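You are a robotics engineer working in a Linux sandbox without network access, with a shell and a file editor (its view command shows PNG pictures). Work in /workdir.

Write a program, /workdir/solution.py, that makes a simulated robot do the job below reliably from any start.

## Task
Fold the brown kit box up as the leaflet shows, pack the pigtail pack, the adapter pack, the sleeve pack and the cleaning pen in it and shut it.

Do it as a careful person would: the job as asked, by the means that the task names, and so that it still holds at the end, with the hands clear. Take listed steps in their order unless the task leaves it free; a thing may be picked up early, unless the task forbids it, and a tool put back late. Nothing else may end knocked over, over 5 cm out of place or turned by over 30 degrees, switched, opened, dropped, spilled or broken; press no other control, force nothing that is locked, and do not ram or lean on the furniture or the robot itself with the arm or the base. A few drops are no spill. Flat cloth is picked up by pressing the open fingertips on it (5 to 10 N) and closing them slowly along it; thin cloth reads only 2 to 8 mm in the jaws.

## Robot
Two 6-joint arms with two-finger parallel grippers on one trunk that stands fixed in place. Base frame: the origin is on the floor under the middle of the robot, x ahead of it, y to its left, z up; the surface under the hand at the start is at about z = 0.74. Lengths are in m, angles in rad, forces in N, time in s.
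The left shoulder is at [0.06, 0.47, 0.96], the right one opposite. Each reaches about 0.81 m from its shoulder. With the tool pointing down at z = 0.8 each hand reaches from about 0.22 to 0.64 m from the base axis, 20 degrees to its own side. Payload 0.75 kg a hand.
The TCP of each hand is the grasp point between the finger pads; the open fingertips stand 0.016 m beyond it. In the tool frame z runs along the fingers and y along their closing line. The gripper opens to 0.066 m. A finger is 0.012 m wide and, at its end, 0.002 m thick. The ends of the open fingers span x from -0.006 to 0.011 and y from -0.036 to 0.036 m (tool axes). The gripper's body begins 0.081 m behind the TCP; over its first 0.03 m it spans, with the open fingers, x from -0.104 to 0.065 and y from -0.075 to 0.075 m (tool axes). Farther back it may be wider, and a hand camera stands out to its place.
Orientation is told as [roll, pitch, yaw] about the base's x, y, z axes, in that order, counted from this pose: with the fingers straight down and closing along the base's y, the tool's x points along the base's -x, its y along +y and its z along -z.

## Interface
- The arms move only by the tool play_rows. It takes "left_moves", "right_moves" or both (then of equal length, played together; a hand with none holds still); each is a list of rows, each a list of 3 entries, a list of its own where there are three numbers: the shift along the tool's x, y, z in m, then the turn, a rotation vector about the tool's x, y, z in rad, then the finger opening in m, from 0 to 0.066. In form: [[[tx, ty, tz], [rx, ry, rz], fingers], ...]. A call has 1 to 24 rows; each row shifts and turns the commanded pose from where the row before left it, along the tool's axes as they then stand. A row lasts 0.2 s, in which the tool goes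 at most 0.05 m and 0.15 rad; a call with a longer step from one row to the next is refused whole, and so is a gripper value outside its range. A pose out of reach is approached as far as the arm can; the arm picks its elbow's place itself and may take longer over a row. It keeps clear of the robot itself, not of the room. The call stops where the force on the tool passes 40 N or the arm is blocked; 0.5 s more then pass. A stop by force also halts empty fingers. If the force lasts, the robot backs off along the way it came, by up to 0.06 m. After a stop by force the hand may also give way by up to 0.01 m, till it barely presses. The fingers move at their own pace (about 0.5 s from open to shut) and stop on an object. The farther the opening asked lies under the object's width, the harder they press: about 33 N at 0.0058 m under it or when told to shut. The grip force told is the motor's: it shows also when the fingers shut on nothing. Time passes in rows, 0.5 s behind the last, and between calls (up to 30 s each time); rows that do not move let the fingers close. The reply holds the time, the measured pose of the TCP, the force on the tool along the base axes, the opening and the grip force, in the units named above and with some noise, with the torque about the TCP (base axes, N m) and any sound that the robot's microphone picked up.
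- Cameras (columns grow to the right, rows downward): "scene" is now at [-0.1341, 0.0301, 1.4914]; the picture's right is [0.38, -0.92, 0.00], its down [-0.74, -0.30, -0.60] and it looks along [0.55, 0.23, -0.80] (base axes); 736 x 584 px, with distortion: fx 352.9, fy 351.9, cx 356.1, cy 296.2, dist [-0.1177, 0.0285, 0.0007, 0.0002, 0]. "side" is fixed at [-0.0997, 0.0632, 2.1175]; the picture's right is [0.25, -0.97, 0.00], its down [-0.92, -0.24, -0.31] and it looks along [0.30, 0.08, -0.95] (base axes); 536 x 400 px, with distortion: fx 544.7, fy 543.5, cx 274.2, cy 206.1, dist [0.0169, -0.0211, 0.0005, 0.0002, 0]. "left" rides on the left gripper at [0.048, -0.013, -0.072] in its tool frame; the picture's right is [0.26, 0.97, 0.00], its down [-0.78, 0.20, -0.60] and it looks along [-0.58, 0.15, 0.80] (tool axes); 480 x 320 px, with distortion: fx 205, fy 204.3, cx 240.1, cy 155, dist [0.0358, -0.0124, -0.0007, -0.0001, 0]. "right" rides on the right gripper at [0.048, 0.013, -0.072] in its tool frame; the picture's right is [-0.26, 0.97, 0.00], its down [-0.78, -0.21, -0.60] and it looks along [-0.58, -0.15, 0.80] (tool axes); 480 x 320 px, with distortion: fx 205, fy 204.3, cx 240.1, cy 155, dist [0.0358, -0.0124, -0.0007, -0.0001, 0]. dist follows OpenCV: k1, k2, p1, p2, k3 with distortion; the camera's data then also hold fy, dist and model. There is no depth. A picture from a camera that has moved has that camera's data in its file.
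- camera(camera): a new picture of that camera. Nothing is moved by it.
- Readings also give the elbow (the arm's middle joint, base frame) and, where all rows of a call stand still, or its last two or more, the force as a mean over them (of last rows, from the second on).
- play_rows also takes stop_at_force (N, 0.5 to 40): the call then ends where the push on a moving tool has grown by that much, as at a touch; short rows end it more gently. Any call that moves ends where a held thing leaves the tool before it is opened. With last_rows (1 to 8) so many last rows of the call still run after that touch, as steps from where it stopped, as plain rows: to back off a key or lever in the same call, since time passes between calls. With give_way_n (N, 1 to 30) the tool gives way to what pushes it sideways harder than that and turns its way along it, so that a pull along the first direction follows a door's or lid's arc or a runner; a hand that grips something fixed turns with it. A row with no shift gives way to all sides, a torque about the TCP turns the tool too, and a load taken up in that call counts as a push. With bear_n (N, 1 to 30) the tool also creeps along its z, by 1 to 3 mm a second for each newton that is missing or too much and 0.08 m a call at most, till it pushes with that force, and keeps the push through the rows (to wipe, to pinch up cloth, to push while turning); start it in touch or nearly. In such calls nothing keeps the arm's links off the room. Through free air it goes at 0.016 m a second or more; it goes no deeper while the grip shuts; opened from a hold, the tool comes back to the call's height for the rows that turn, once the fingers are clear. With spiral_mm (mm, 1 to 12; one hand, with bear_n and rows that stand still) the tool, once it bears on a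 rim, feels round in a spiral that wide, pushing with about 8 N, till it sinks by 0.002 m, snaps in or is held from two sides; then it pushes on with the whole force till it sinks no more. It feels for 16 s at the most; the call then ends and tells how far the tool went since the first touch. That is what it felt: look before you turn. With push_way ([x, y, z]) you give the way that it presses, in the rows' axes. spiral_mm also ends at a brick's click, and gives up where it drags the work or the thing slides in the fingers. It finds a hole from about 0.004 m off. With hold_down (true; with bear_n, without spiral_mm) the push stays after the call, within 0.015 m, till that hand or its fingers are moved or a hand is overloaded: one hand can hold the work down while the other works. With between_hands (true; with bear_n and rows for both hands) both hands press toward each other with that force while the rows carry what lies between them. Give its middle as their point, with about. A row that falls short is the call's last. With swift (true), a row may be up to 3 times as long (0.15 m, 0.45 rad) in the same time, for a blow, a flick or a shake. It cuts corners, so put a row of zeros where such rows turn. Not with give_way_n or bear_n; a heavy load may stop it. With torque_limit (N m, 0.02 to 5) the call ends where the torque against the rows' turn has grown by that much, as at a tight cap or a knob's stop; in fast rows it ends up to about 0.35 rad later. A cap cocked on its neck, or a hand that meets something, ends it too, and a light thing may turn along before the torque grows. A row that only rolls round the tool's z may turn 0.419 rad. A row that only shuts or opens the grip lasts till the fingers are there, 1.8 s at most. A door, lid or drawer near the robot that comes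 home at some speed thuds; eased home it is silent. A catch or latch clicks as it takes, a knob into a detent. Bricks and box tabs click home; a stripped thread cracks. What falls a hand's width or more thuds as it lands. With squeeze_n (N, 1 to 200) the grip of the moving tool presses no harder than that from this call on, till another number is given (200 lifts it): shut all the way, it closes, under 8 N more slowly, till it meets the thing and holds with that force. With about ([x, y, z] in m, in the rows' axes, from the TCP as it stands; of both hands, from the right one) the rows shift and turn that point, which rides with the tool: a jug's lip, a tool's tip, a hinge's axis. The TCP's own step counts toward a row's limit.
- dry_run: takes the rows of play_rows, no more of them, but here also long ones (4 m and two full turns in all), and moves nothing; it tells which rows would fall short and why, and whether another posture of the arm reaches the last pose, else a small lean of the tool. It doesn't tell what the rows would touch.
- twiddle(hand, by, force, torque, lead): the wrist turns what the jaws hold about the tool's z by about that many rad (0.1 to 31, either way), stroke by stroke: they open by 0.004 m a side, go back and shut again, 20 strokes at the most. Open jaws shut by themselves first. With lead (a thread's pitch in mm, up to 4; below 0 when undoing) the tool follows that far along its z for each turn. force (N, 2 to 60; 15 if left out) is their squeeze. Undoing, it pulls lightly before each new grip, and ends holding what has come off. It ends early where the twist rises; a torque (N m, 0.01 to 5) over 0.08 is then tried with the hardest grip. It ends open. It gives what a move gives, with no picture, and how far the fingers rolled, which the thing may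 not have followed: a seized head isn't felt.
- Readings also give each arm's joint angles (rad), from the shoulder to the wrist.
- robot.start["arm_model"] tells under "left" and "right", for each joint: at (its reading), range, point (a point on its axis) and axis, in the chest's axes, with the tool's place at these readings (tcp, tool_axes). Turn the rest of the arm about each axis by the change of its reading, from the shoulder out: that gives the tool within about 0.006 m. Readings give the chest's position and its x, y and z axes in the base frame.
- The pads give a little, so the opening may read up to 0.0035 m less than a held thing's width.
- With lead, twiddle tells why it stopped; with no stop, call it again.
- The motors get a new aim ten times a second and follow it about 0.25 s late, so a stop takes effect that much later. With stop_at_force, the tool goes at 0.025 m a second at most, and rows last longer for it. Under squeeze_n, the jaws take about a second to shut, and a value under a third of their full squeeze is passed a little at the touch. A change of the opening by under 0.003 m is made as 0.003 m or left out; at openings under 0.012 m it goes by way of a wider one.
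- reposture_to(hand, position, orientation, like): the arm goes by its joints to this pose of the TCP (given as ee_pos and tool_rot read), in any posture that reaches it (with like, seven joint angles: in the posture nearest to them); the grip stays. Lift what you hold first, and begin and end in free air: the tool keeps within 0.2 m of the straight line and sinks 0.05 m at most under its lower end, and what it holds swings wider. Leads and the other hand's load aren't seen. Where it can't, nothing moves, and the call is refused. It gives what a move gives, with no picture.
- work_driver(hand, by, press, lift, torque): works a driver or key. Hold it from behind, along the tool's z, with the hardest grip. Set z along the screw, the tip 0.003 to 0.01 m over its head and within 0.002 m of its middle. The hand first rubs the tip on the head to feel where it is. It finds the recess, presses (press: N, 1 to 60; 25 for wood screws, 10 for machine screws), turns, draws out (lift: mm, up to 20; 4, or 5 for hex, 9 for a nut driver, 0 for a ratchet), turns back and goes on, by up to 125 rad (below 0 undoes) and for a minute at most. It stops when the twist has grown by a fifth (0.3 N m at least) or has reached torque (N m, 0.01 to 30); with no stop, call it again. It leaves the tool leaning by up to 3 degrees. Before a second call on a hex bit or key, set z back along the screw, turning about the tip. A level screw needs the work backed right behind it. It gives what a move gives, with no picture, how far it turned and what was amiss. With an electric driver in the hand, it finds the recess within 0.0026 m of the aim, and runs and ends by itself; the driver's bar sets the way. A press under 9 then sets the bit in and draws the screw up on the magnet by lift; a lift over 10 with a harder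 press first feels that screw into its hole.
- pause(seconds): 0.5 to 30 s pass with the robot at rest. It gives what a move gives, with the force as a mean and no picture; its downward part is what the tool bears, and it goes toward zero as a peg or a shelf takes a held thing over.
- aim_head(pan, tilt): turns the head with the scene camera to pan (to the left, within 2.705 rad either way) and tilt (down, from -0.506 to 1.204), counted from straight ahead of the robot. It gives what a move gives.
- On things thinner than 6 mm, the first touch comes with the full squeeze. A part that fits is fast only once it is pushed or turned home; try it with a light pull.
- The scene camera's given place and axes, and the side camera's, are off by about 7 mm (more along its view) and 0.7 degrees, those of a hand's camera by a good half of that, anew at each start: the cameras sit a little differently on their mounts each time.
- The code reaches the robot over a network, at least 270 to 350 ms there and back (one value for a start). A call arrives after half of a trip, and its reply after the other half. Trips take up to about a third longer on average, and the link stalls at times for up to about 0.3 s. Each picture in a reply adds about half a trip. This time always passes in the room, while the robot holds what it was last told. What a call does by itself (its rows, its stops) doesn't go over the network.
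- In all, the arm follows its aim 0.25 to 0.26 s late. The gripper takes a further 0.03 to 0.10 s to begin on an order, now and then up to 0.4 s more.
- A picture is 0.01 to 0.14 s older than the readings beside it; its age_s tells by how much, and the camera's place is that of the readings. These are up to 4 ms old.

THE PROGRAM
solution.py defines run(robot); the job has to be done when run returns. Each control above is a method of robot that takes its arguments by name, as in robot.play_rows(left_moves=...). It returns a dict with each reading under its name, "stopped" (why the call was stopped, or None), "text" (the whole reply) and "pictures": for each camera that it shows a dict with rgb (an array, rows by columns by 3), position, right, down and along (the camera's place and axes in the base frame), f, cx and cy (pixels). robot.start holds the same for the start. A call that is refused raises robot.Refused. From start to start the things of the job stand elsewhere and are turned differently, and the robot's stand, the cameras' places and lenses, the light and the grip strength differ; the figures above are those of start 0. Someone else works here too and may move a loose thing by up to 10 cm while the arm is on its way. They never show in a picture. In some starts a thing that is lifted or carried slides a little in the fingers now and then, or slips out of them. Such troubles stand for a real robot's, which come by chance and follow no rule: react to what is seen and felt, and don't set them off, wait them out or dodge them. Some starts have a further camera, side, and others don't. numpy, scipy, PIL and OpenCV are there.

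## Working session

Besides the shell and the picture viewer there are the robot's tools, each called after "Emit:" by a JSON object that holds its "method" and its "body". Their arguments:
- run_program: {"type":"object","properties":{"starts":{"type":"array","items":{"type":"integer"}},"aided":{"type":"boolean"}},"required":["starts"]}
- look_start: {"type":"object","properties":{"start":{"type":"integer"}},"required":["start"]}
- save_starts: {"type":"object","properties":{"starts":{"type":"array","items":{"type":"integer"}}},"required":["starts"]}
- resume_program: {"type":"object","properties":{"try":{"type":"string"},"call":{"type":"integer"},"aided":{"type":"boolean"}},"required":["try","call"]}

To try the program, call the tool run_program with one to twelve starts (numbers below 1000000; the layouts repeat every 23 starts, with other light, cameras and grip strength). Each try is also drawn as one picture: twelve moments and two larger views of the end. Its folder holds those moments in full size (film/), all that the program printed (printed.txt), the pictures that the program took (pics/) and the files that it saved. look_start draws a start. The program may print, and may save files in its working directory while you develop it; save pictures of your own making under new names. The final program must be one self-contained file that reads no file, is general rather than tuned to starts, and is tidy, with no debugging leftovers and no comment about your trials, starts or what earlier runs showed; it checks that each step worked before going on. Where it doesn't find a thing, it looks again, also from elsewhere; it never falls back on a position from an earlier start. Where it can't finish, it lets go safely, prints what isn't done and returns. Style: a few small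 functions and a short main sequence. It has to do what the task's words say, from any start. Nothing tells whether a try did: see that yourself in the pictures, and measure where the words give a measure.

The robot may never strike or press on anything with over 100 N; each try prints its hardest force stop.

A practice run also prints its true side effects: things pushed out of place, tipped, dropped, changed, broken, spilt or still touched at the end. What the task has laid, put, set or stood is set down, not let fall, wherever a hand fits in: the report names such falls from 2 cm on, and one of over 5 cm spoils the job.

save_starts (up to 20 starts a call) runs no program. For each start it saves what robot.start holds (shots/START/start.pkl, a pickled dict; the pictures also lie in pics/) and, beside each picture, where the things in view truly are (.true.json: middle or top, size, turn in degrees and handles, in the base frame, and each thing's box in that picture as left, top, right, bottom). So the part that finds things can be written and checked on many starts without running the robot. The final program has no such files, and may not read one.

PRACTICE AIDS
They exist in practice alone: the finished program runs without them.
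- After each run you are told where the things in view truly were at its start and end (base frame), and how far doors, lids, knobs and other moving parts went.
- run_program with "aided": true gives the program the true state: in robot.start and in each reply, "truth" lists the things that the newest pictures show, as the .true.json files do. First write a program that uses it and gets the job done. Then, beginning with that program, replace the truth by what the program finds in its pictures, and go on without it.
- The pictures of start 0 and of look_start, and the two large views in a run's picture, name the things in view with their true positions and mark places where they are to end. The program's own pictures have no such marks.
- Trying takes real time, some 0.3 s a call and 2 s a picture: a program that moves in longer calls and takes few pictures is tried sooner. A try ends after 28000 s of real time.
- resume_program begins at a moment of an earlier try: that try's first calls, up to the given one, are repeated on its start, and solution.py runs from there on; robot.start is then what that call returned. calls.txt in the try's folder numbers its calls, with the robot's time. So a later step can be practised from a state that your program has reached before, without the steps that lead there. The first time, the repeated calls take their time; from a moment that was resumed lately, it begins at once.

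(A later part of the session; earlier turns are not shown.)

```bash
cd /workdir; cat src/30_view.py src/40_blank.py src/45_box.py src/50_survey.py
```

```text
# ---------------------------------------------------------------- pictures

def camera_pose(picture):
    axes = np.transpose([picture["right"], picture["down"], picture["along"]])
    return frame(turn(turn_of(axes)), picture["position"])


def sample(image, pixels, outside=0.0):
    return map_coordinates(image, [pixels[..., 1], pixels[..., 0]], order=1, cval=outside)


class View:
    """A picture, its camera's pose, how brown each pixel is and where the black robot hides the view."""

    def __init__(self, picture, pose, arm=None):
        self.rgb, self.pose, self.arm = picture["rgb"], pose, arm
        self.q = arm.q if arm else None
        self.focus = np.array([picture["f"], picture["fy"]])
        self.centre = np.array([picture["cx"], picture["cy"]])
        self.dist = np.array(picture["dist"], float)
        self.colour = cv2.GaussianBlur(self.rgb.astype(np.float32), (0, 0), 0.7)
        red, _, blue = self.colour.transpose(2, 0, 1)
        self.brown = (red - blue) / (red + blue + 12)
        self.red = np.ascontiguousarray(red)
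        light = self.colour.max(2)
        dark = ((light < 0.4 * np.percentile(light, 85)) & (self.brown < 0.2) | (light < 22)).astype(np.uint8)
        dark = cv2.morphologyEx(dark, cv2.MORPH_OPEN, np.ones((5, 5), np.uint8))
        self.hidden = cv2.dilate(dark, np.ones((5, 5), np.uint8)).astype(np.float32)

    def project(self, points, pose=None):
        pose = self.pose if pose is None else pose
        local = (points - pose[:3, 3]) @ pose[:3, :3]
        flat = local[..., :2] / np.maximum(local[..., 2:], 1e-3)
        r2 = np.minimum((flat ** 2).sum(-1, keepdims=True), 3)
        tangential = 2 * flat * (flat @ self.dist[[3, 2]])[..., None] + r2 * self.dist[[3, 2]]
        return (flat * (1 + self.dist[0] * r2 + self.dist[1] * r2 ** 2) + tangential) * self.focus + self.centre


def peak(response, offsets, least):
    """For each row of responses: whether it has a clear peak, and at which offset."""
    k = np.clip(response.argmax(1), 1, len(offsets) - 2)
    before, top, after = (response[np.arange(len(k)), k + i] for i in (-1, 0, 1))
    finer = np.clip((before - after) / np.minimum(2 * (before - 2 * top + after), -1e-6), -1, 1)
    clear = (top > least) & (np.minimum(before, after) > 0) & (top >= np.maximum(before, after))
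    return clear, offsets[k] + finer * (offsets[1] - offsets[0])


# ---------------------------------------------------------------- the flat blank

# Half of the blank's outline in mm: x across the box, y from the front wall to the lid, from the floor's middle.
OUTLINE = np.array([(0, -201.5), (34, -201.5), (34, -204.3), (68, -204.3), (68, -201.5), (87, -201.5), (89, -147),
                    (133, -147), (143, -127), (143, -88), (144.7, -88), (144.7, 88), (143, 88), (143, 127),
                    (133, 147), (93, 147), (88.5, 150), (98, 154), (108, 162), (118, 175), (130.5, 200),
                    (130.5, 295), (88, 308), (84, 316), (72, 362.5), (0, 362.5)]) / 1000
OUTLINE = np.vstack([OUTLINE, OUTLINE[-2:0:-1] * (-1, 1)])
FINGER_CORNERS = np.array([(0.006, -0.0335, TIP), (0.006, 0.0335, TIP)])


def along_outline(corners, gap=0.004):
    """Points on a polygon's sides, and the sides' outward normals."""
    points, normals = [], []
    for a, b in zip(corners, np.roll(corners, -1, 0)):
        way = unit(b - a)
        for s in np.arange(0.003, np.linalg.norm(b - a) - 0.0025, gap):
            points.append((*(a + s * way), 0))
            normals.append((way[1], -way[0], 0))
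    return np.array(points), np.array(normals)


RIM, RIM_OUT = along_outline(OUTLINE)
CUTS = np.array([(s * 0.093, t * y, CARD, 1, 0, 0) for s in (1, -1) for t in (1, -1) for y in np.arange(0.094, 0.142, 0.004)]
                + [(s * x, -0.0846, CARD, 0, 1, 0) for s in (1, -1) for x in np.arange(0.036, 0.066, 0.0025)])


def cross_lines(view, pose, points, normals):
    """Where edge points show, the unit normals of the edges there, and the pixels in a mm across them."""
    pixels = view.project(points, pose)
    way = unit(view.project(points + np.cross(Z, normals) / 1000, pose) - pixels)
    across = way[:, ::-1] * (1, -1)
    scale = ((view.project(points + normals / 1000, pose) - pixels) * across).sum(1)
    return pixels, across * np.sign(scale)[:, None], np.abs(scale)


def match_rim(view, pose, reach):
    """Points of the blank's rim, where they truly show, and their normals; pose is the camera's over the blank."""
    points = RIM + Z * 0.0025
    pixels, across, _ = cross_lines(view, pose, points, RIM_OUT)
    offsets = np.arange(-reach, reach + 0.1, 0.5)
    line, side = pixels[:, None] + offsets[:, None] * across[:, None], 1.5 * across[:, None]
    step = sample(view.brown, line - side) - sample(view.brown, line + side)
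    step[sample(view.hidden, line - side, 1) + sample(view.hidden, line + side, 1) > 0] = 0
    clear, offset = peak(step, offsets, 0.06)
    return np.c_[points, pixels + offset[:, None] * across, across][clear]


def match_cuts(view, pose, reach):
    """The same for the slits and slots, which show as dark lines."""
    pixels, across, scale = cross_lines(view, pose, CUTS[:, :3], CUTS[:, 3:])
    offsets = np.arange(-reach, reach + 0.1, 0.5)
    line = pixels[:, None] + offsets[:, None] * across[:, None]
    near, far = ((width[:, None] * across)[:, None] for width in (1.2 * scale, 2 * scale + 2))
    middle = sum(sample(view.red, line + k * near) for k in (-1, 0, 1)) / 3
    dip = 1 - middle / (np.minimum(sample(view.red, line - far), sample(view.red, line + far)) + 1)
    dip[sample(view.hidden, line - far, 1) + sample(view.hidden, line + far, 1) > 0] = 0
    clear, offset = peak(dip, offsets, 0.1)
    return np.c_[CUTS[:, :3], pixels + offset[:, None] * across, across][clear]


def misses(view, pose, matches):
    return ((view.project(matches[:, :3], pose) - matches[:, 3:5]) * matches[:, 5:]).sum(1)


def rim_score(view, pose):
    inner, outer = (view.project(RIM[::3] + k * RIM_OUT[::3], pose) for k in (-0.007, 0.007))
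    seen = sample(view.hidden, inner, 1) + sample(view.hidden, outer, 1) == 0
    return (np.clip(sample(view.brown, inner) - sample(view.brown, outer), -0.15, 0.15) * seen).sum()


def fit_camera(view, pose, reaches):
    """The camera's pose over the flat blank, how well each part of it is known, and the number of points that fit."""
    first = pose
    for reach in reaches:
        matches = np.vstack([match_rim(view, pose, reach), match_cuts(view, pose, reach)])
        done = between(first, pose)
        fit = least_squares(lambda x: np.r_[misses(view, pose @ nudge(x), matches), 20 * (x + done)], np.zeros(6),
                            loss="soft_l1" if reach > 5 else "cauchy", f_scale=max(reach / 6, 0.5))
        pose = pose @ nudge(fit.x)
    return pose, fit.jac.T @ fit.jac, int((np.abs(fit.fun[:-6]) < 1).sum())


def finger_corners(views):
    """The pixels of the open fingertips' corners: the fingers are what is dark in all of a hand's pictures."""
    light = np.max([view.rgb.mean(2) for view in views], 0).astype(np.float32)
    light = cv2.resize(light, None, fx=4, fy=4, interpolation=cv2.INTER_CUBIC)
    found = []
    for corner in FINGER_CORNERS:
        origin = (4 * views[0].project(corner, views[0].arm.mount)).astype(int) - 130
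        window = light[origin[1]:origin[1] + 260, origin[0]:origin[0] + 260]
        low, high = np.percentile(window, [2, 60])
        dark = cv2.morphologyEx((window < 0.6 * low + 0.4 * high).astype(np.uint8), cv2.MORPH_OPEN, np.ones((3, 3)))
        pixels = (np.argwhere(dark)[:, ::-1] + origin + 0.5) / 4 - 0.5
        found.append(pixels[np.argmax(pixels @ (-0.6 * np.sign(corner[1]), -0.8))])
    return np.array(found)


def calibrate(rig, head, views):
    """Fit the joints' offsets, the cameras' mounts and the blank's place to pictures of the blank. Tells whether they fit."""
    tips = {arm: finger_corners([v for v in views if v.arm is arm]) for arm in rig.arms}
    first = {arm: next(v for v in views if v.arm is arm) for arm in rig.arms}
    spread = np.r_[[1] * 3, [0.012] * 3, 0.005, 0.005, 0.01, np.tile(np.r_[[0.05] * 6, [0.006] * 3, 0.002, 0.002, 0.005], 2)]

    def unpack(x):
        parts = {arm: (p[:6], arm.mount @ nudge(p[6:])) for arm, p in zip(rig.arms, x[9:].reshape(2, 12))}
        return rig.box @ frame(turn(Z * x[2]), (x[0], x[1], 0)), nudge(x[3:9]), parts

    def cameras(x):
        box, head_error, parts = unpack(x)
        poses = [head.pose @ head_error] + [v.arm.chain(v.q + parts[v.arm][0])[0] @ parts[v.arm][1] for v in views]
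        return [np.linalg.solve(box, pose) for pose in poses]

    def residuals(x):
        parts = unpack(x)[2]
        return np.concatenate([weight @ between(pose, camera) for (pose, weight), camera in zip(fits, cameras(x))]
                              + [2 * (first[a].project(FINGER_CORNERS, parts[a][1]) - tips[a]).ravel() for a in rig.arms]
                              + [x / spread])

    x = np.zeros(len(spread))
    turns = [nudge(np.radians([a, b, c, 0, 0, 0])) for a in np.arange(-9, 9.1, 1.5) for b in np.arange(-9, 9.1, 1.5) for c in range(-8, 9, 4)]
    for attempt in range(3):
        fits, counts = [], []
        for view, pose in zip([head] + views, cameras(x)):
            if attempt == 0 and view.arm:
                pose = max((pose @ t for t in turns), key=lambda p: rim_score(view, p))
            pose, information, count = fit_camera(view, pose, (12, 8, 5, 3, 2) if attempt < 2 else (5, 3, 2))
            play = np.repeat([0.005, 0.0015] if view.arm else [0.0005, 0.0005], 3)
            fits.append((pose, np.linalg.inv(np.linalg.cholesky(np.linalg.inv(information) + np.diag(play ** 2)))))
            counts.append(count)
        fit = least_squares(residuals, x, x_scale=np.minimum(spread, 0.02), loss="cauchy" if attempt else "soft_l1", f_scale=2.5, max_nfev=25)
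        x = fit.x
        debug("calibration", counts, "rms", np.sqrt(np.mean(fit.fun ** 2)).round(2), np.abs(fit.fun).max().round(1))
    debug(x[3:9].round(4), x[9:].reshape(2, 12).round(4))
    if min(np.median([n for n, v in zip(counts[1:], views) if v.arm is arm]) for arm in rig.arms) < 80:
        return False
    rig.box, rig.head_error, parts = unpack(x)
    for arm, (offset, mount) in parts.items():
        arm.offset, arm.mount = offset, mount
    return True


# ---------------------------------------------------------------- the box as it is folded

def both(half):
    return half + [(-x, y) for x, y in half[::-1]]


def flat_panels():
    """Each panel's parent, a point of its hinge, the bearing in which it lies from there and its corners, in mm."""
    panels = {
        "floor": (None, (0, 0), 0, both([(91.5, -91.5), (91.5, 91.5)])),
        "front wall": ("floor", (0, -91.5), -90, both([(91.5, -144.5), (91.5, -91.5)])),
        "wall top": ("front wall", (0, -144.5), -90, both([(87, -151.4), (88, -144.5)])),
        "inner wall": ("wall top", (0, -151.4), -90, both([(87, -201.5), (87, -151.4)])),
        "back wall": ("floor", (0, 91.6), 90, both([(91.5, 91.5), (91.5, 144.5)])),
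        "lid": ("back wall", (0, 144.5), 90, both([(87.3, 144.5), (87.3, 318.3)])),
        "flap": ("lid", (0, 318.3), 90, both([(84, 318.3), (72, 362.5)]))}
    ear = np.array([(94.5, 88), (143, 88), (143, 127), (133, 147), (94.5, 147)])
    wing = np.array([(87.3, 150), (98, 154), (108, 162), (118, 175), (130.5, 200), (130.5, 295), (87.3, 308)])
    for name, s in (("near", -1), ("far", 1)):
        corners = np.array([(91.5, -88), (144.7, -88), (144.7, 88), (91.5, 88)])
        panels[name + " side"] = ("floor", (91.5 * s, 0), 90 - 90 * s, corners * (s, 1))
        panels[name + " front ear"] = (name + " side", (118 * s, -88.2), -90, ear * (s, -1))
        panels[name + " back ear"] = (name + " side", (118 * s, 88.2), 90, ear * (s, 1))
        panels[name + " wing"] = ("lid", (87.3 * s, 245), 90 - 90 * s, wing * (s, 1))
    return panels


def slab(corners):
    """A panel's corners on both faces, and pairs of points along its rims, each a small step apart."""
    rim = [(a + s * unit(b - a), a + (s + 1) * unit(b - a)) for a, b in zip(np.array(corners), np.roll(corners, -1, 0))
           for s in np.arange(3, np.linalg.norm(b - a) - 2.5, 4)]
    return [np.vstack([np.insert(np.array(points, float), 2, z, axis=-1) for z in (0, 3)]) / 1000 for points in (corners, rim)]


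PANELS = flat_panels()
SLABS = {name: slab(panel[3]) for name, panel in PANELS.items()}


def panel_poses(box, folds):
    """Where each panel is, given the folds' angles in degrees."""
    poses = {}
    for name, (parent, point, bearing, _) in PANELS.items():
        poses[name] = poses.get(parent, box) @ hinge(heading(bearing - 90), np.r_[point, 1.5] / 1000, np.radians(folds.get(name, 0)))
    return poses


def draw_box(view, box, folds):
    """The pixels that the box covers."""
    mask, poses = np.zeros(view.brown.shape, np.uint8), panel_poses(box, folds)
    for name, (corners, _) in SLABS.items():
        cv2.fillConvexPoly(mask, cv2.convexHull((16 * view.project(place(poses[name], corners))).astype(np.int32)), 1, shift=4)
    return mask.astype(np.float32)


def match_outline(view, box, folds, reach):
    """For each panel, the points of it on the box's outline, where they truly show, and the outline's normals there."""
    mask, poses, offsets, matches = draw_box(view, box, folds), panel_poses(box, folds), np.arange(-reach, reach + 0.1, 0.5), {}
    for name, (corners, rim) in SLABS.items():
        pixels, ahead = view.project(place(poses[name], rim)).transpose(1, 0, 2)
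        across = unit(ahead - pixels)[:, ::-1] * (1, -1)
        hull = view.project(place(poses[name], corners))
        across *= np.sign(((pixels - hull.mean(0)) * across).sum(1, keepdims=True))
        outermost = ((hull - pixels[:, None]) * across[:, None]).sum(2).max(1) < 0.1
        free = outermost & (sample(mask, pixels + 2.5 * across, 1) + sample(mask, pixels + 5 * across, 1) == 0)
        line, side = pixels[:, None] + offsets[:, None] * across[:, None], 1.5 * across[:, None]
        step = sample(view.brown, line - side) - sample(view.brown, line + side)
        step[sample(view.hidden, line - side, 1) + sample(view.hidden, line + side, 1) > 0] = 0
        clear, offset = peak(step, offsets, 0.06)
        matches[name] = np.c_[rim[:, 0], pixels + offset[:, None] * across, across][free & clear]
    return matches


def fit_box(views, box, folds, loose, reaches=(10, 6, 3, 2)):
    """Fit the box's place and the loose folds to its outline; also tells how many points of the outline fit."""
    def unpack(x):
        return box @ frame(turn(Z * x[2]), (x[0], x[1], 0)), {**folds, **{n: folds.get(n, 0) + a for n, a in zip(loose, x[3:])}}

    def residuals(x):
        poses = panel_poses(*unpack(x))
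        return np.concatenate([misses(view, np.linalg.solve(poses[name], view.pose), found)
                               for view, match in zip(views, matches) for name, found in match.items() if len(found)] + [x / spread])

    spread = np.r_[0.02, 0.02, 0.1, [10] * len(loose)]
    x = np.zeros(len(spread))
    for reach in reaches:
        matches = [match_outline(view, *unpack(x), reach) for view in views]
        fit = least_squares(residuals, x, x_scale=spread, loss="soft_l1" if reach > 5 else "cauchy", f_scale=max(reach / 6, 0.5))
        x = fit.x
    return *unpack(x), int((np.abs(fit.fun[:-len(x)]) < 1).sum())


def table_grid(cell):
    """Points on the table, x down the rows and y along the columns."""
    x, y = np.meshgrid(np.arange(-0.1, 0.8, cell), np.arange(-0.6, 0.8, cell), indexing="ij")
    return np.stack([x, y, np.full_like(x, TABLE)], -1)


def search_box(view, box, folds, turns):
    """Search the whole table for a brown patch of the shape that the box has near a pose, turned by one of some angles."""
    cell, size, eye = 0.004, 105, view.pose[:3, 3]
    grid = table_grid(cell)
    pixels = view.project(grid)
    seen = sample(view.hidden, pixels, 1) == 0
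    brown = sample(view.brown, pixels)
    brown = np.where(seen, np.clip((brown - np.median(brown[seen])) / 0.12, 0, 1) - 0.5, 0).astype(np.float32)
    found = []
    for angle in np.radians(turns):
        turned, shape = box @ frame(turn(Z * angle)), np.zeros((2 * size + 1,) * 2, np.float32)
        for name, pose in panel_poses(turned, folds).items():
            corners = place(pose, SLABS[name][0]) - eye
            cells = (eye + corners * (TABLE - eye[2]) / corners[:, 2:] - box[:3, 3]) / cell + size
            cv2.fillConvexPoly(shape, cv2.convexHull(cells[:, 1::-1].round().astype(np.int32)), 1)
        score = cv2.filter2D(brown, -1, 2 * shape - cv2.dilate(shape, np.ones((9, 9))), borderType=cv2.BORDER_CONSTANT)
        found.append((score.max(), frame(turned[:3, :3], grid[np.unravel_index(score.argmax(), score.shape)])))
    return max(found, key=lambda guess: guess[0])[1]


def locate(rig, *loose, turns=range(-24, 25, 3)):
    """Look where the box is, and how some loose folds stand. Tells how far its middle is from where it was thought to be."""
    view, before = rig.look(), rig.box
    fits = [fit_box([view], guess, rig.folds, loose) for guess in (before, search_box(view, before, rig.folds, turns))]
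    box, folds, count = max(fits, key=lambda fit: fit[2])
    debug("located", box[:2, 3].round(3), np.degrees(yaw_of(box)).round(1), {n: round(folds[n]) for n in loose}, [fit[2] for fit in fits], truth_box(rig))
    if count < 40:
        raise Failed("the box is not in sight")
    rig.box, rig.folds = box, folds
    return np.linalg.norm(box[:3, 3] - before[:3, 3])


# ---------------------------------------------------------------- survey

def parked(arm):
    side = 1 if arm.name == "left" else -1
    return frame(tool(-30 * side), (0.26, 0.36 * side, 1.08))


def park(rig):
    for arm in rig.arms:
        arm.grip = OPEN
    rig.move({arm: [parked(arm)] for arm in rig.arms})


def survey_poses(arm, box):
    """Tool poses from which a hand sees much of the blank."""
    x = np.clip(box[0, 3], 0.33, 0.38)
    if arm.name == "left":
        y = np.clip(box[1, 3], 0.1, 0.22)
        spots = [(-0.06, 0.1, 0.93, 0, 10, 180), (-0.07, -0.04, 0.87, 0, 0, 0), (0, 0.04, 0.85, -80, 0, 0),
                 (0.01, -0.02, 0.85, -100, 15, 180), (0, -0.03, 0.88, 20, 25, -90), (0.02, -0.06, 0.86, 75, 20, -60)]
    else:
        y = np.clip(box[1, 3], 0.0, 0.14)
        spots = [(-0.06, -0.12, 0.93, 20, 10, 120), (-0.07, -0.09, 0.87, 0, 15, 70), (0, -0.2, 0.86, 80, 5, 90),
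                 (0, -0.14, 0.83, 100, 25, 70), (0.01, -0.1, 0.87, 40, 25, 110), (0.01, -0.08, 0.86, -60, 30, 65)]
    return [frame(tool(*spot[3:]), (x + spot[0], y + spot[1], spot[2])) for spot in spots]


def find_blank(rig):
    """Look for the blank and the leaflet, if need be with the head turned elsewhere."""
    for pan, tilt in ((0.1, 0.95), (0.35, 0.85), (-0.15, 1.05)):
        rig.note(rig.robot.aim_head(pan=pan, tilt=tilt))
        with suppress(Failed):
            locate(rig, turns=range(-70, 71, 2))
            view = rig.look()
            rig.leaflet = find_leaflet(view)
            return view
    raise Failed("the blank or the leaflet was not found")


def survey(rig):
    """Find the blank and calibrate both arms on it; it has to lie still meanwhile."""
    park(rig)
    for _ in range(3):
        head, views = find_blank(rig), []
        for arm in rig.arms:
            for pose in survey_poses(arm, rig.box):
                rig.go(arm, pose, wait=1)
                views.append(rig.look(arm))
            rig.go(arm, frame(tool(), parked(arm)[:3, 3] * (1, 0.7, 0.95)), parked(arm))
        keep("survey", (head, views, rig.box, rig.arms))
        if locate(rig) < 0.003 and calibrate(rig, head, views):
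            return find_blank(rig)
    raise Failed("the arms could not be calibrated")
```

```bash
cd /workdir; cat src/55_items.py src/58_room.py src/59_moves.py
```

```text
# ---------------------------------------------------------------- the leaflet

# The middles of its drawings in mm, to the right of the board's middle and up from its foot.
DRAWINGS = np.array([(-152, 219), (-53, 226), (47, 225), (149, 224), (-151, 144), (-51, 136), (45, 135), (145, 136),
                     (-153, 51), (-27, 50), (124, 43)])


def on_board(points):
    """Points of the slanting board in the frame of its foot, whose x runs backward."""
    return np.asarray(points) @ np.array([(0, -1, 0), (0.5, 0, 0.866)]) / 1000


def find_leaflet(view):
    """The pose of the leaflet's foot, from the pattern of its drawings."""
    pattern = on_board(DRAWINGS[:, None] + [(0, 0), (-50, 0), (50, 0), (0, 43), (0, -41)])
    brown = cv2.GaussianBlur(view.brown, (0, 0), 1.5)
    best, score = np.array([0.5, 0.3, 0]), 0
    for shift, turning, count in ((0.015, 0.06, 22), (0.004, 0.015, 5)):
        steps = np.arange(-count, count + 1)
        spots, yaws = best[:2] + shift * np.stack(np.meshgrid(steps, steps), -1).reshape(-1, 2), best[2] + turning * steps
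        for yaw in yaws:
            pixels = view.project(place(on_table(0, 0, yaw), pattern) + np.insert(spots, 2, 0, 1)[:, None, None])
            found = sample(brown, pixels)
            rise = np.clip((found[..., :1] - found[..., 1:]) / 0.1, -1, 1)
            scores = ((rise.min(2) + rise.mean(2)) * (sample(view.hidden, pixels[:, :, 0], 1) == 0)).sum(1) / 2
            if scores.max() > score:
                best, score = np.r_[spots[scores.argmax()], yaw], scores.max()
    debug("leaflet", best.round(3), round(score, 1))
    if score < 4:
        raise Failed("the leaflet is not in sight")
    return on_table(*best)


def clutter(rig, view):
    """The pixels that the box and the leaflet cover."""
    mask = draw_box(view, rig.box, rig.folds)
    corners = [(x, y, z) for y in (-0.21, 0.21) for x, z in ((0, 0), (0.15, 0), (0.15, 0.26))]
    cv2.fillConvexPoly(mask, cv2.convexHull(np.clip(view.project(place(rig.leaflet, corners)), -9999, 9999).astype(np.int32)), 1)
    return cv2.dilate(mask, np.ones((5, 5)))


# ---------------------------------------------------------------- the things to pack

# Length, width and height in mm; of the pen, its blue body.
ITEMS = {"cleaning pen": (62, 18, 18), "adapter pack": (60, 42, 22), "pigtail pack": (75, 48, 20), "sleeve pack": (70, 34, 18)}
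CELL = 0.002


class Plan:
    """A picture redrawn as from above at the height of the packs' tops, its colours counted from the table's."""

    def __init__(self, view, masked):
        self.grid, self.eye = table_grid(CELL) + 0.02 * Z, view.pose[:3, 3]
        pixels = view.project(self.grid)
        colour = np.dstack([sample(view.colour[..., k], pixels) for k in range(3)])
        seen = sample(masked, pixels, 1) == 0
        bare = colour[seen & (colour.min(2) > 45) & (np.linalg.norm(self.grid[..., :2] - (0.4, -0.1), axis=2) < 0.25)]
        table = np.median(bare, 0) if len(bare) else np.full(3, 128.0)
        grey = np.ptp(np.log((colour + 12) / (table + 12)), axis=2) < 0.2
        robot = (grey & (colour.sum(2) < 0.55 * table.sum()) | (colour.max(2) < 25)).astype(np.uint8)
        seen &= cv2.dilate(cv2.morphologyEx(robot, cv2.MORPH_OPEN, np.ones((9, 9))), np.ones((3, 3))) == 0
        table = cv2.medianBlur(np.where((seen & grey)[..., None], colour, table).astype(np.uint8), 61)
        self.shade = np.log((colour + 12) / (table + 12.0)).transpose(2, 0, 1)
        red, green, blue = self.shade
        tints = (blue - np.maximum(red + 0.1, green), green - np.maximum(red, blue),
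                 np.minimum(green - blue - 1.2 * (red - green), 3 * (red - green) + 0.1), np.minimum(self.shade.min(0), 0.2 - np.ptp(self.shade, axis=0)))
        self.tint = {name: np.clip(tint / 0.1 - 0.5, 0, 1) * seen for name, tint in zip(ITEMS, tints)}
        self.thing = np.max([*self.tint.values(), np.clip(self.shade.max(0) / 0.1 - 0.5, 0, 1) * seen], 0)
        self.bare, self.seen = (np.abs(self.shade).max(0) < 0.12) * seen, seen * 1.0

    def at(self, image, points):
        return sample(image, (points - self.grid[0, 0, :2])[..., ::-1] / CELL)

    def block(self, name, poses):
        """For an item at each x, y and yaw: points round its top, the same round its outline, and the normals there."""
        length, width, height = np.divide(ITEMS[name], 1000)
        rim, out = along_outline(np.array([(-1, -1), (1, -1), (1, 1), (-1, 1)]) * (length / 2, width / 2), 0.007)
        axes = np.stack([np.cos(poses[:, 2:]), np.sin(poses[:, 2:])], -1)
        rim, out = (v[:, :1] * axes + v[:, 1:2] * axes[..., ::-1] * (-1, 1) for v in (rim, out))
        top, sink = poses[:, None, :2] + rim, (self.eye[:2] - poses[:, None, :2]) * height / (self.eye[2] - TABLE)
        return top, top + sink * ((sink * out).sum(2, keepdims=True) > 0), out

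    def contrast(self, points, out):
        inner, outer = points - 0.0025 * out, points + 0.0025 * out
        step = np.max([np.abs(self.at(shade, inner) - self.at(shade, outer)) for shade in self.shade], 0)
        return np.where(self.at(self.seen, inner) * self.at(self.seen, outer) > 0.9, np.tanh(step / 0.3), 0.3).mean(1)

    def fit(self, name, point):
        """How well the item fits near a point, and its x, y and yaw there."""
        best = np.r_[point, 0]
        for shift, turning, count in ((0.004, np.pi / 15, 5), (0.0015, 0.06, 2), (0.0006, 0.02, 2)):
            shifts, turns = shift * np.arange(-count, count + 1), turning * np.arange(-1.5 * count, 1.5 * count + 1)
            poses = best + np.stack(np.meshgrid(shifts, shifts, turns), -1).reshape(-1, 3)
            top, outline, out = self.block(name, poses)
            filled = self.at(self.thing + (1 - self.seen) / 2, np.hstack([top - 0.003 * out, top - 0.009 * out])).mean(1)
            around = self.at(self.bare + (1 - self.seen) / 2 - self.thing, outline + 0.008 * out).mean(1)
            scores = (self.contrast(top, out) + self.contrast(outline, out)) * (0.5 + filled) * (2 + around) / 9
            k = scores.argmax()
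            best = poses[k]
        hue = self.at(self.tint[name], np.vstack([top[k] - 0.003 * out[k], top[k] - 0.009 * out[k], outline[k] - 0.003 * out[k]])).mean()
        return scores[k] * np.tanh(hue / (0.3 if name == "sleeve pack" else 0.06)), best

    def find(self, names):
        """The x, y and yaw of those of the named items that show."""
        found, free = {}, np.linalg.norm(self.grid[..., :2] - (0.42, -0.1), axis=2) < 0.36
        for name in names:
            lure = self.thing * np.tanh(cv2.GaussianBlur(self.tint[name], (0, 0), 10) / 0.03)
            heat = (cv2.GaussianBlur(lure, (0, 0), 7) - cv2.GaussianBlur(lure, (0, 0), 20)) * free
            peaks = np.argwhere((heat == cv2.dilate(heat, np.ones((15, 15)))) & (heat > 0.04))
            fits = sorted((self.fit(name, self.grid[x, y, :2]) for x, y in sorted(peaks, key=lambda cell: -heat[tuple(cell)])[:6]), key=lambda fit: -fit[0])
            fits = [fit for fit in fits if all(np.linalg.norm(fit[1][:2] - other[:2]) > 0.025 for other in found.values())]
            debug('  ', name[:3], [(round(float(f[0]), 2), f[1].round(3)) for f in fits[:2]])
            if fits and fits[0][0] > 0.3:
                found[name] = fits[0][1]
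                free &= np.linalg.norm(self.grid[..., :2] - found[name][:2], axis=2) > 0.035
        return found


# ---------------------------------------------------------------- room to work in

def off_leaflet(rig, points):
    """How far points are in front of the leaflet or beside it."""
    behind, aside, up = np.moveaxis(place(np.linalg.inv(rig.leaflet), points), -1, 0)
    return np.maximum(0.577 * up - behind, np.abs(aside) - 0.21)


def room(rig, arm, poses, grip=OPEN):
    """For tool poses, how far the arm is from the end of its reach and the hand from the robot's platform and the leaflet."""
    points = hand_points(poses, grip)
    sunk = 0 if grip else 0.06  # shut fingers are there to press, and for that the command lies lower
    platform = (points[..., ::2] - PLATFORM - (0, sunk)).max(-1)
    reach = 0.594 - np.linalg.norm(poses[..., :3, 3] - 0.2 * poses[..., :3, 2] - arm.points[1], axis=-1)
    return np.minimum(reach, np.minimum(platform, off_leaflet(rig, points) - 0.005).min(-1))


def reaching(rig, arm, points, *wanted):
    """A wanted attitude, or else the most upright one, in which the shut fingertips reach some points from above; or None."""
    for rotation in (*wanted, *(tool(spin, lean, spin) for lean in (0, 15, -15, 25, 35, 45) for spin in (0, 25, -25, 50, -50))):
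        poses = np.array([tip_at(point + up * Z, rotation) for point in points for up in (0, 0.08)])
        if room(rig, arm, poses, 0).min() > 0 and all(arm.posture(pose) is not None for pose in poses):
            return rotation
    return None


def off_item(name, pose, points):
    """How far points are from an item, seen from above."""
    length, width, _ = ITEMS[name]
    local = np.abs(place(np.linalg.inv(on_table(*pose)), points)[..., :2])
    return (local - (length / 2000 + 0.02 * (name == "cleaning pen"), width / 2000)).max(-1)


def off_items(rig, points, but=None):
    return np.min([np.ones(points.shape[:-1])] + [off_item(name, pose, points) for name, pose in rig.items.items() if name != but], 0)


def station(rig, x, y, *hands):
    """The pose for the box nearest to x, y in which it is clear of the leaflet and each hand has room at its pose on the box."""
    shifts = np.array(list(product(np.arange(-0.08, 0.081, 0.005), np.arange(-0.2, 0.061, 0.01), [0])))
    card = np.vstack([place(pose, SLABS[name][0][:len(PANELS[name][3])]) for name, pose in panel_poses(np.eye(4), rig.folds).items()])
    best = (np.inf, None)
    for yaw in np.radians(np.arange(-20, 51, 5)):
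        poses = np.tile(on_table(x, y, yaw), (len(shifts), 1, 1))
        poses[:, :3, 3] += shifts
        margin = np.min([off_leaflet(rig, card @ poses[0, :3, :3].T + poses[:, None, :3, 3]).min(1) - 0.003]
                        + [room(rig, arm, poses @ pose, grip) for arm, pose, grip in hands], 0)
        cost = np.linalg.norm(shifts, axis=1) + 0.15 * (abs(yaw) + abs(yaw - yaw_of(rig.box)) / 2) - 10 * np.minimum(margin, 0)
        best = min(best, (cost.min(), poses[cost.argmin()], margin[cost.argmin()]), key=lambda found: found[0])
    debug("station", x, y, best[1][:2, 3], np.degrees(yaw_of(best[1])).round(), round(best[2], 3))
    return best[1]


# ---------------------------------------------------------------- moves about the box (lengths in mm, angles in degrees)

def spot(base, point, rotation, side=0.0):
    """The tool pose with the fingertips, or a point aside of them, at a point of a frame."""
    return base @ tip_at(np.divide(point, 1000), rotation, side / 1000)


def pushing(pose, base, force, grip=None):
    return Mark(pose, base[:3, :3] @ force, grip)


def raised(pose, height):
    """The pose straight above, with the fingertips at least so high over the table."""
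    return frame(pose[:3, :3], pose[:3, 3] + Z * max(0, TABLE + height / 1000 - place(pose, Z * TIP)[2]))


def work(rig, arm, marks, step, **options):
    """Take one hand through marks, by so many mm a row."""
    if not rig.move({arm: marks}, step / 1000, **options):
        raise Failed(f"the {arm.name} hand was stopped: {rig.reply['stopped']}")


def set_grip(rig, arm, opening, squeeze=200):
    arm.grip = min(opening / 1000, OPEN)
    rig.move({arm: [Mark(arm.goal, arm.push)]}, wait=2 if squeeze == 200 else 4, squeeze_n=squeeze)


def let_go(rig, arm):
    """Ease off what a hand presses on."""
    if arm.push.any():
        work(rig, arm, [arm.goal, frame(position=0.01 * Z) @ arm.goal], 5)


def hop(rig, arm, pose, grip, height=85):
    """Go up, over and down to a pose."""
    let_go(rig, arm)
    rig.go(arm, raised(arm.goal, height))
    rig.go(arm, raised(pose, height), grip=grip)
    work(rig, arm, [pose], 16)


def aside(rig, arm):
    """Take a hand out of the way."""
    let_go(rig, arm)
    if np.linalg.norm(between(arm.goal, parked(arm))) > 0.05:
        rig.go(arm, raised(arm.goal, 110), parked(arm))


def other(rig, arm):
    return rig.left if arm is rig.right else rig.right


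class Hold(NamedTuple):
    """Where and how a hand presses the box on the table with shut fingertips."""
    hand: str
    point: tuple
    rotation: np.ndarray
    force: float = 22

    def on(self, rig):
        return getattr(rig, self.hand), spot(np.eye(4), self.point, self.rotation), 0

    def pose(self, rig, box):
        """The tool's pose for a pose of the box, in another attitude where the hand has no room."""
        tip = place(box, np.divide(self.point, 1000))
        rotation = reaching(rig, getattr(rig, self.hand), [tip], box[:3, :3] @ self.rotation)
        if rotation is None:
            raise Failed(f"the {self.hand} hand does not reach the box")
        return tip_at(tip, rotation)


def press(rig, arm, pose, force):
    """Press down at a pose; the second half of the force is set by what the first half reads."""
    work(rig, arm, [Mark(pose, arm.push), Mark(pose, -force / 2 * Z)], 4, wait=1)
    more = np.clip(force + 4 - arm.force[2], -4, force / 2 + 2)
    work(rig, arm, [Mark(pose, arm.push - more * Z)], 4)
    debug('   pressed', arm.name, force, round(more, 1), arm.force)


def hold(rig, how):
    """Press on the box, after a last look from just above whether it is still there."""
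    arm = getattr(rig, how.hand)
    for _ in range(3):
        hop(rig, arm, frame(position=0.014 * Z) @ how.pose(rig, rig.box), 0, max(85, how.point[2] + 50))
        if locate(rig) < 0.015:
            return press(rig, arm, spot(rig.box, how.point, rig.box[:3, :3].T @ arm.goal[:3, :3]), how.force)
    raise Failed("the box does not stay in its place")


def brace(rig, arm, base, force=7):
    """Let a hand that presses on the card lean against a push that will come toward a crease."""
    work(rig, arm, [Mark(arm.goal, arm.push[2] * Z + force * base[:3, 0])], 4)


def slide(rig, holds, target):
    """Draw the box to a pose with the hands that press on it, each led by the table's friction."""
    way, paths = between(rig.box, target), {}
    parts = np.linspace(0, 1, 2 + int((np.linalg.norm(way[3:]) + 0.25 * abs(way[2])) / 0.008))
    for how in holds:
        arm = getattr(rig, how.hand)
        tips = np.array([place(rig.box @ nudge(way * part) @ np.linalg.solve(rig.box, arm.goal), Z * TIP) for part in parts])
        turning = between(arm.goal, how.pose(rig, target))[:3]
        poses = [tip_at(tip, arm.goal[:3, :3] @ turn(turning * part)) for tip, part in zip(tips, parts)]
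        leads = 0.3 * unit(np.gradient(tips, axis=0))
        paths[arm] = [Mark(pose, how.force * lead + arm.push[2] * Z) for pose, lead in zip(poses, leads)] + [Mark(poses[-1], arm.push[2] * Z)]
    rig.move(paths, 0.012)
    rig.box = target


def bring(rig, target, holder, helper=None):
    """Slide the box to a pose and keep hold of it there. It takes a second hand to turn it."""
    arm = getattr(rig, holder.hand)
    for _ in range(4):
        if not arm.push.any() or np.linalg.norm(1000 * place(np.linalg.solve(rig.box, arm.pose), Z * TIP) - holder.point) > 12:
            hold(rig, holder)
        way = between(rig.box, target)
        if helper and abs(way[2]) > np.radians(4):
            hold(rig, helper)
            slide(rig, [holder, helper], target)
            aside(rig, other(rig, arm))
        elif np.linalg.norm(way[3:]) > 0.006:
            slide(rig, [holder], frame(rig.box[:3, :3], target[:3, 3]))
        else:
            return
        locate(rig)
    if np.linalg.norm(between(rig.box, target)[3:]) > 0.02:
        raise Failed("the box could not be slid")
```

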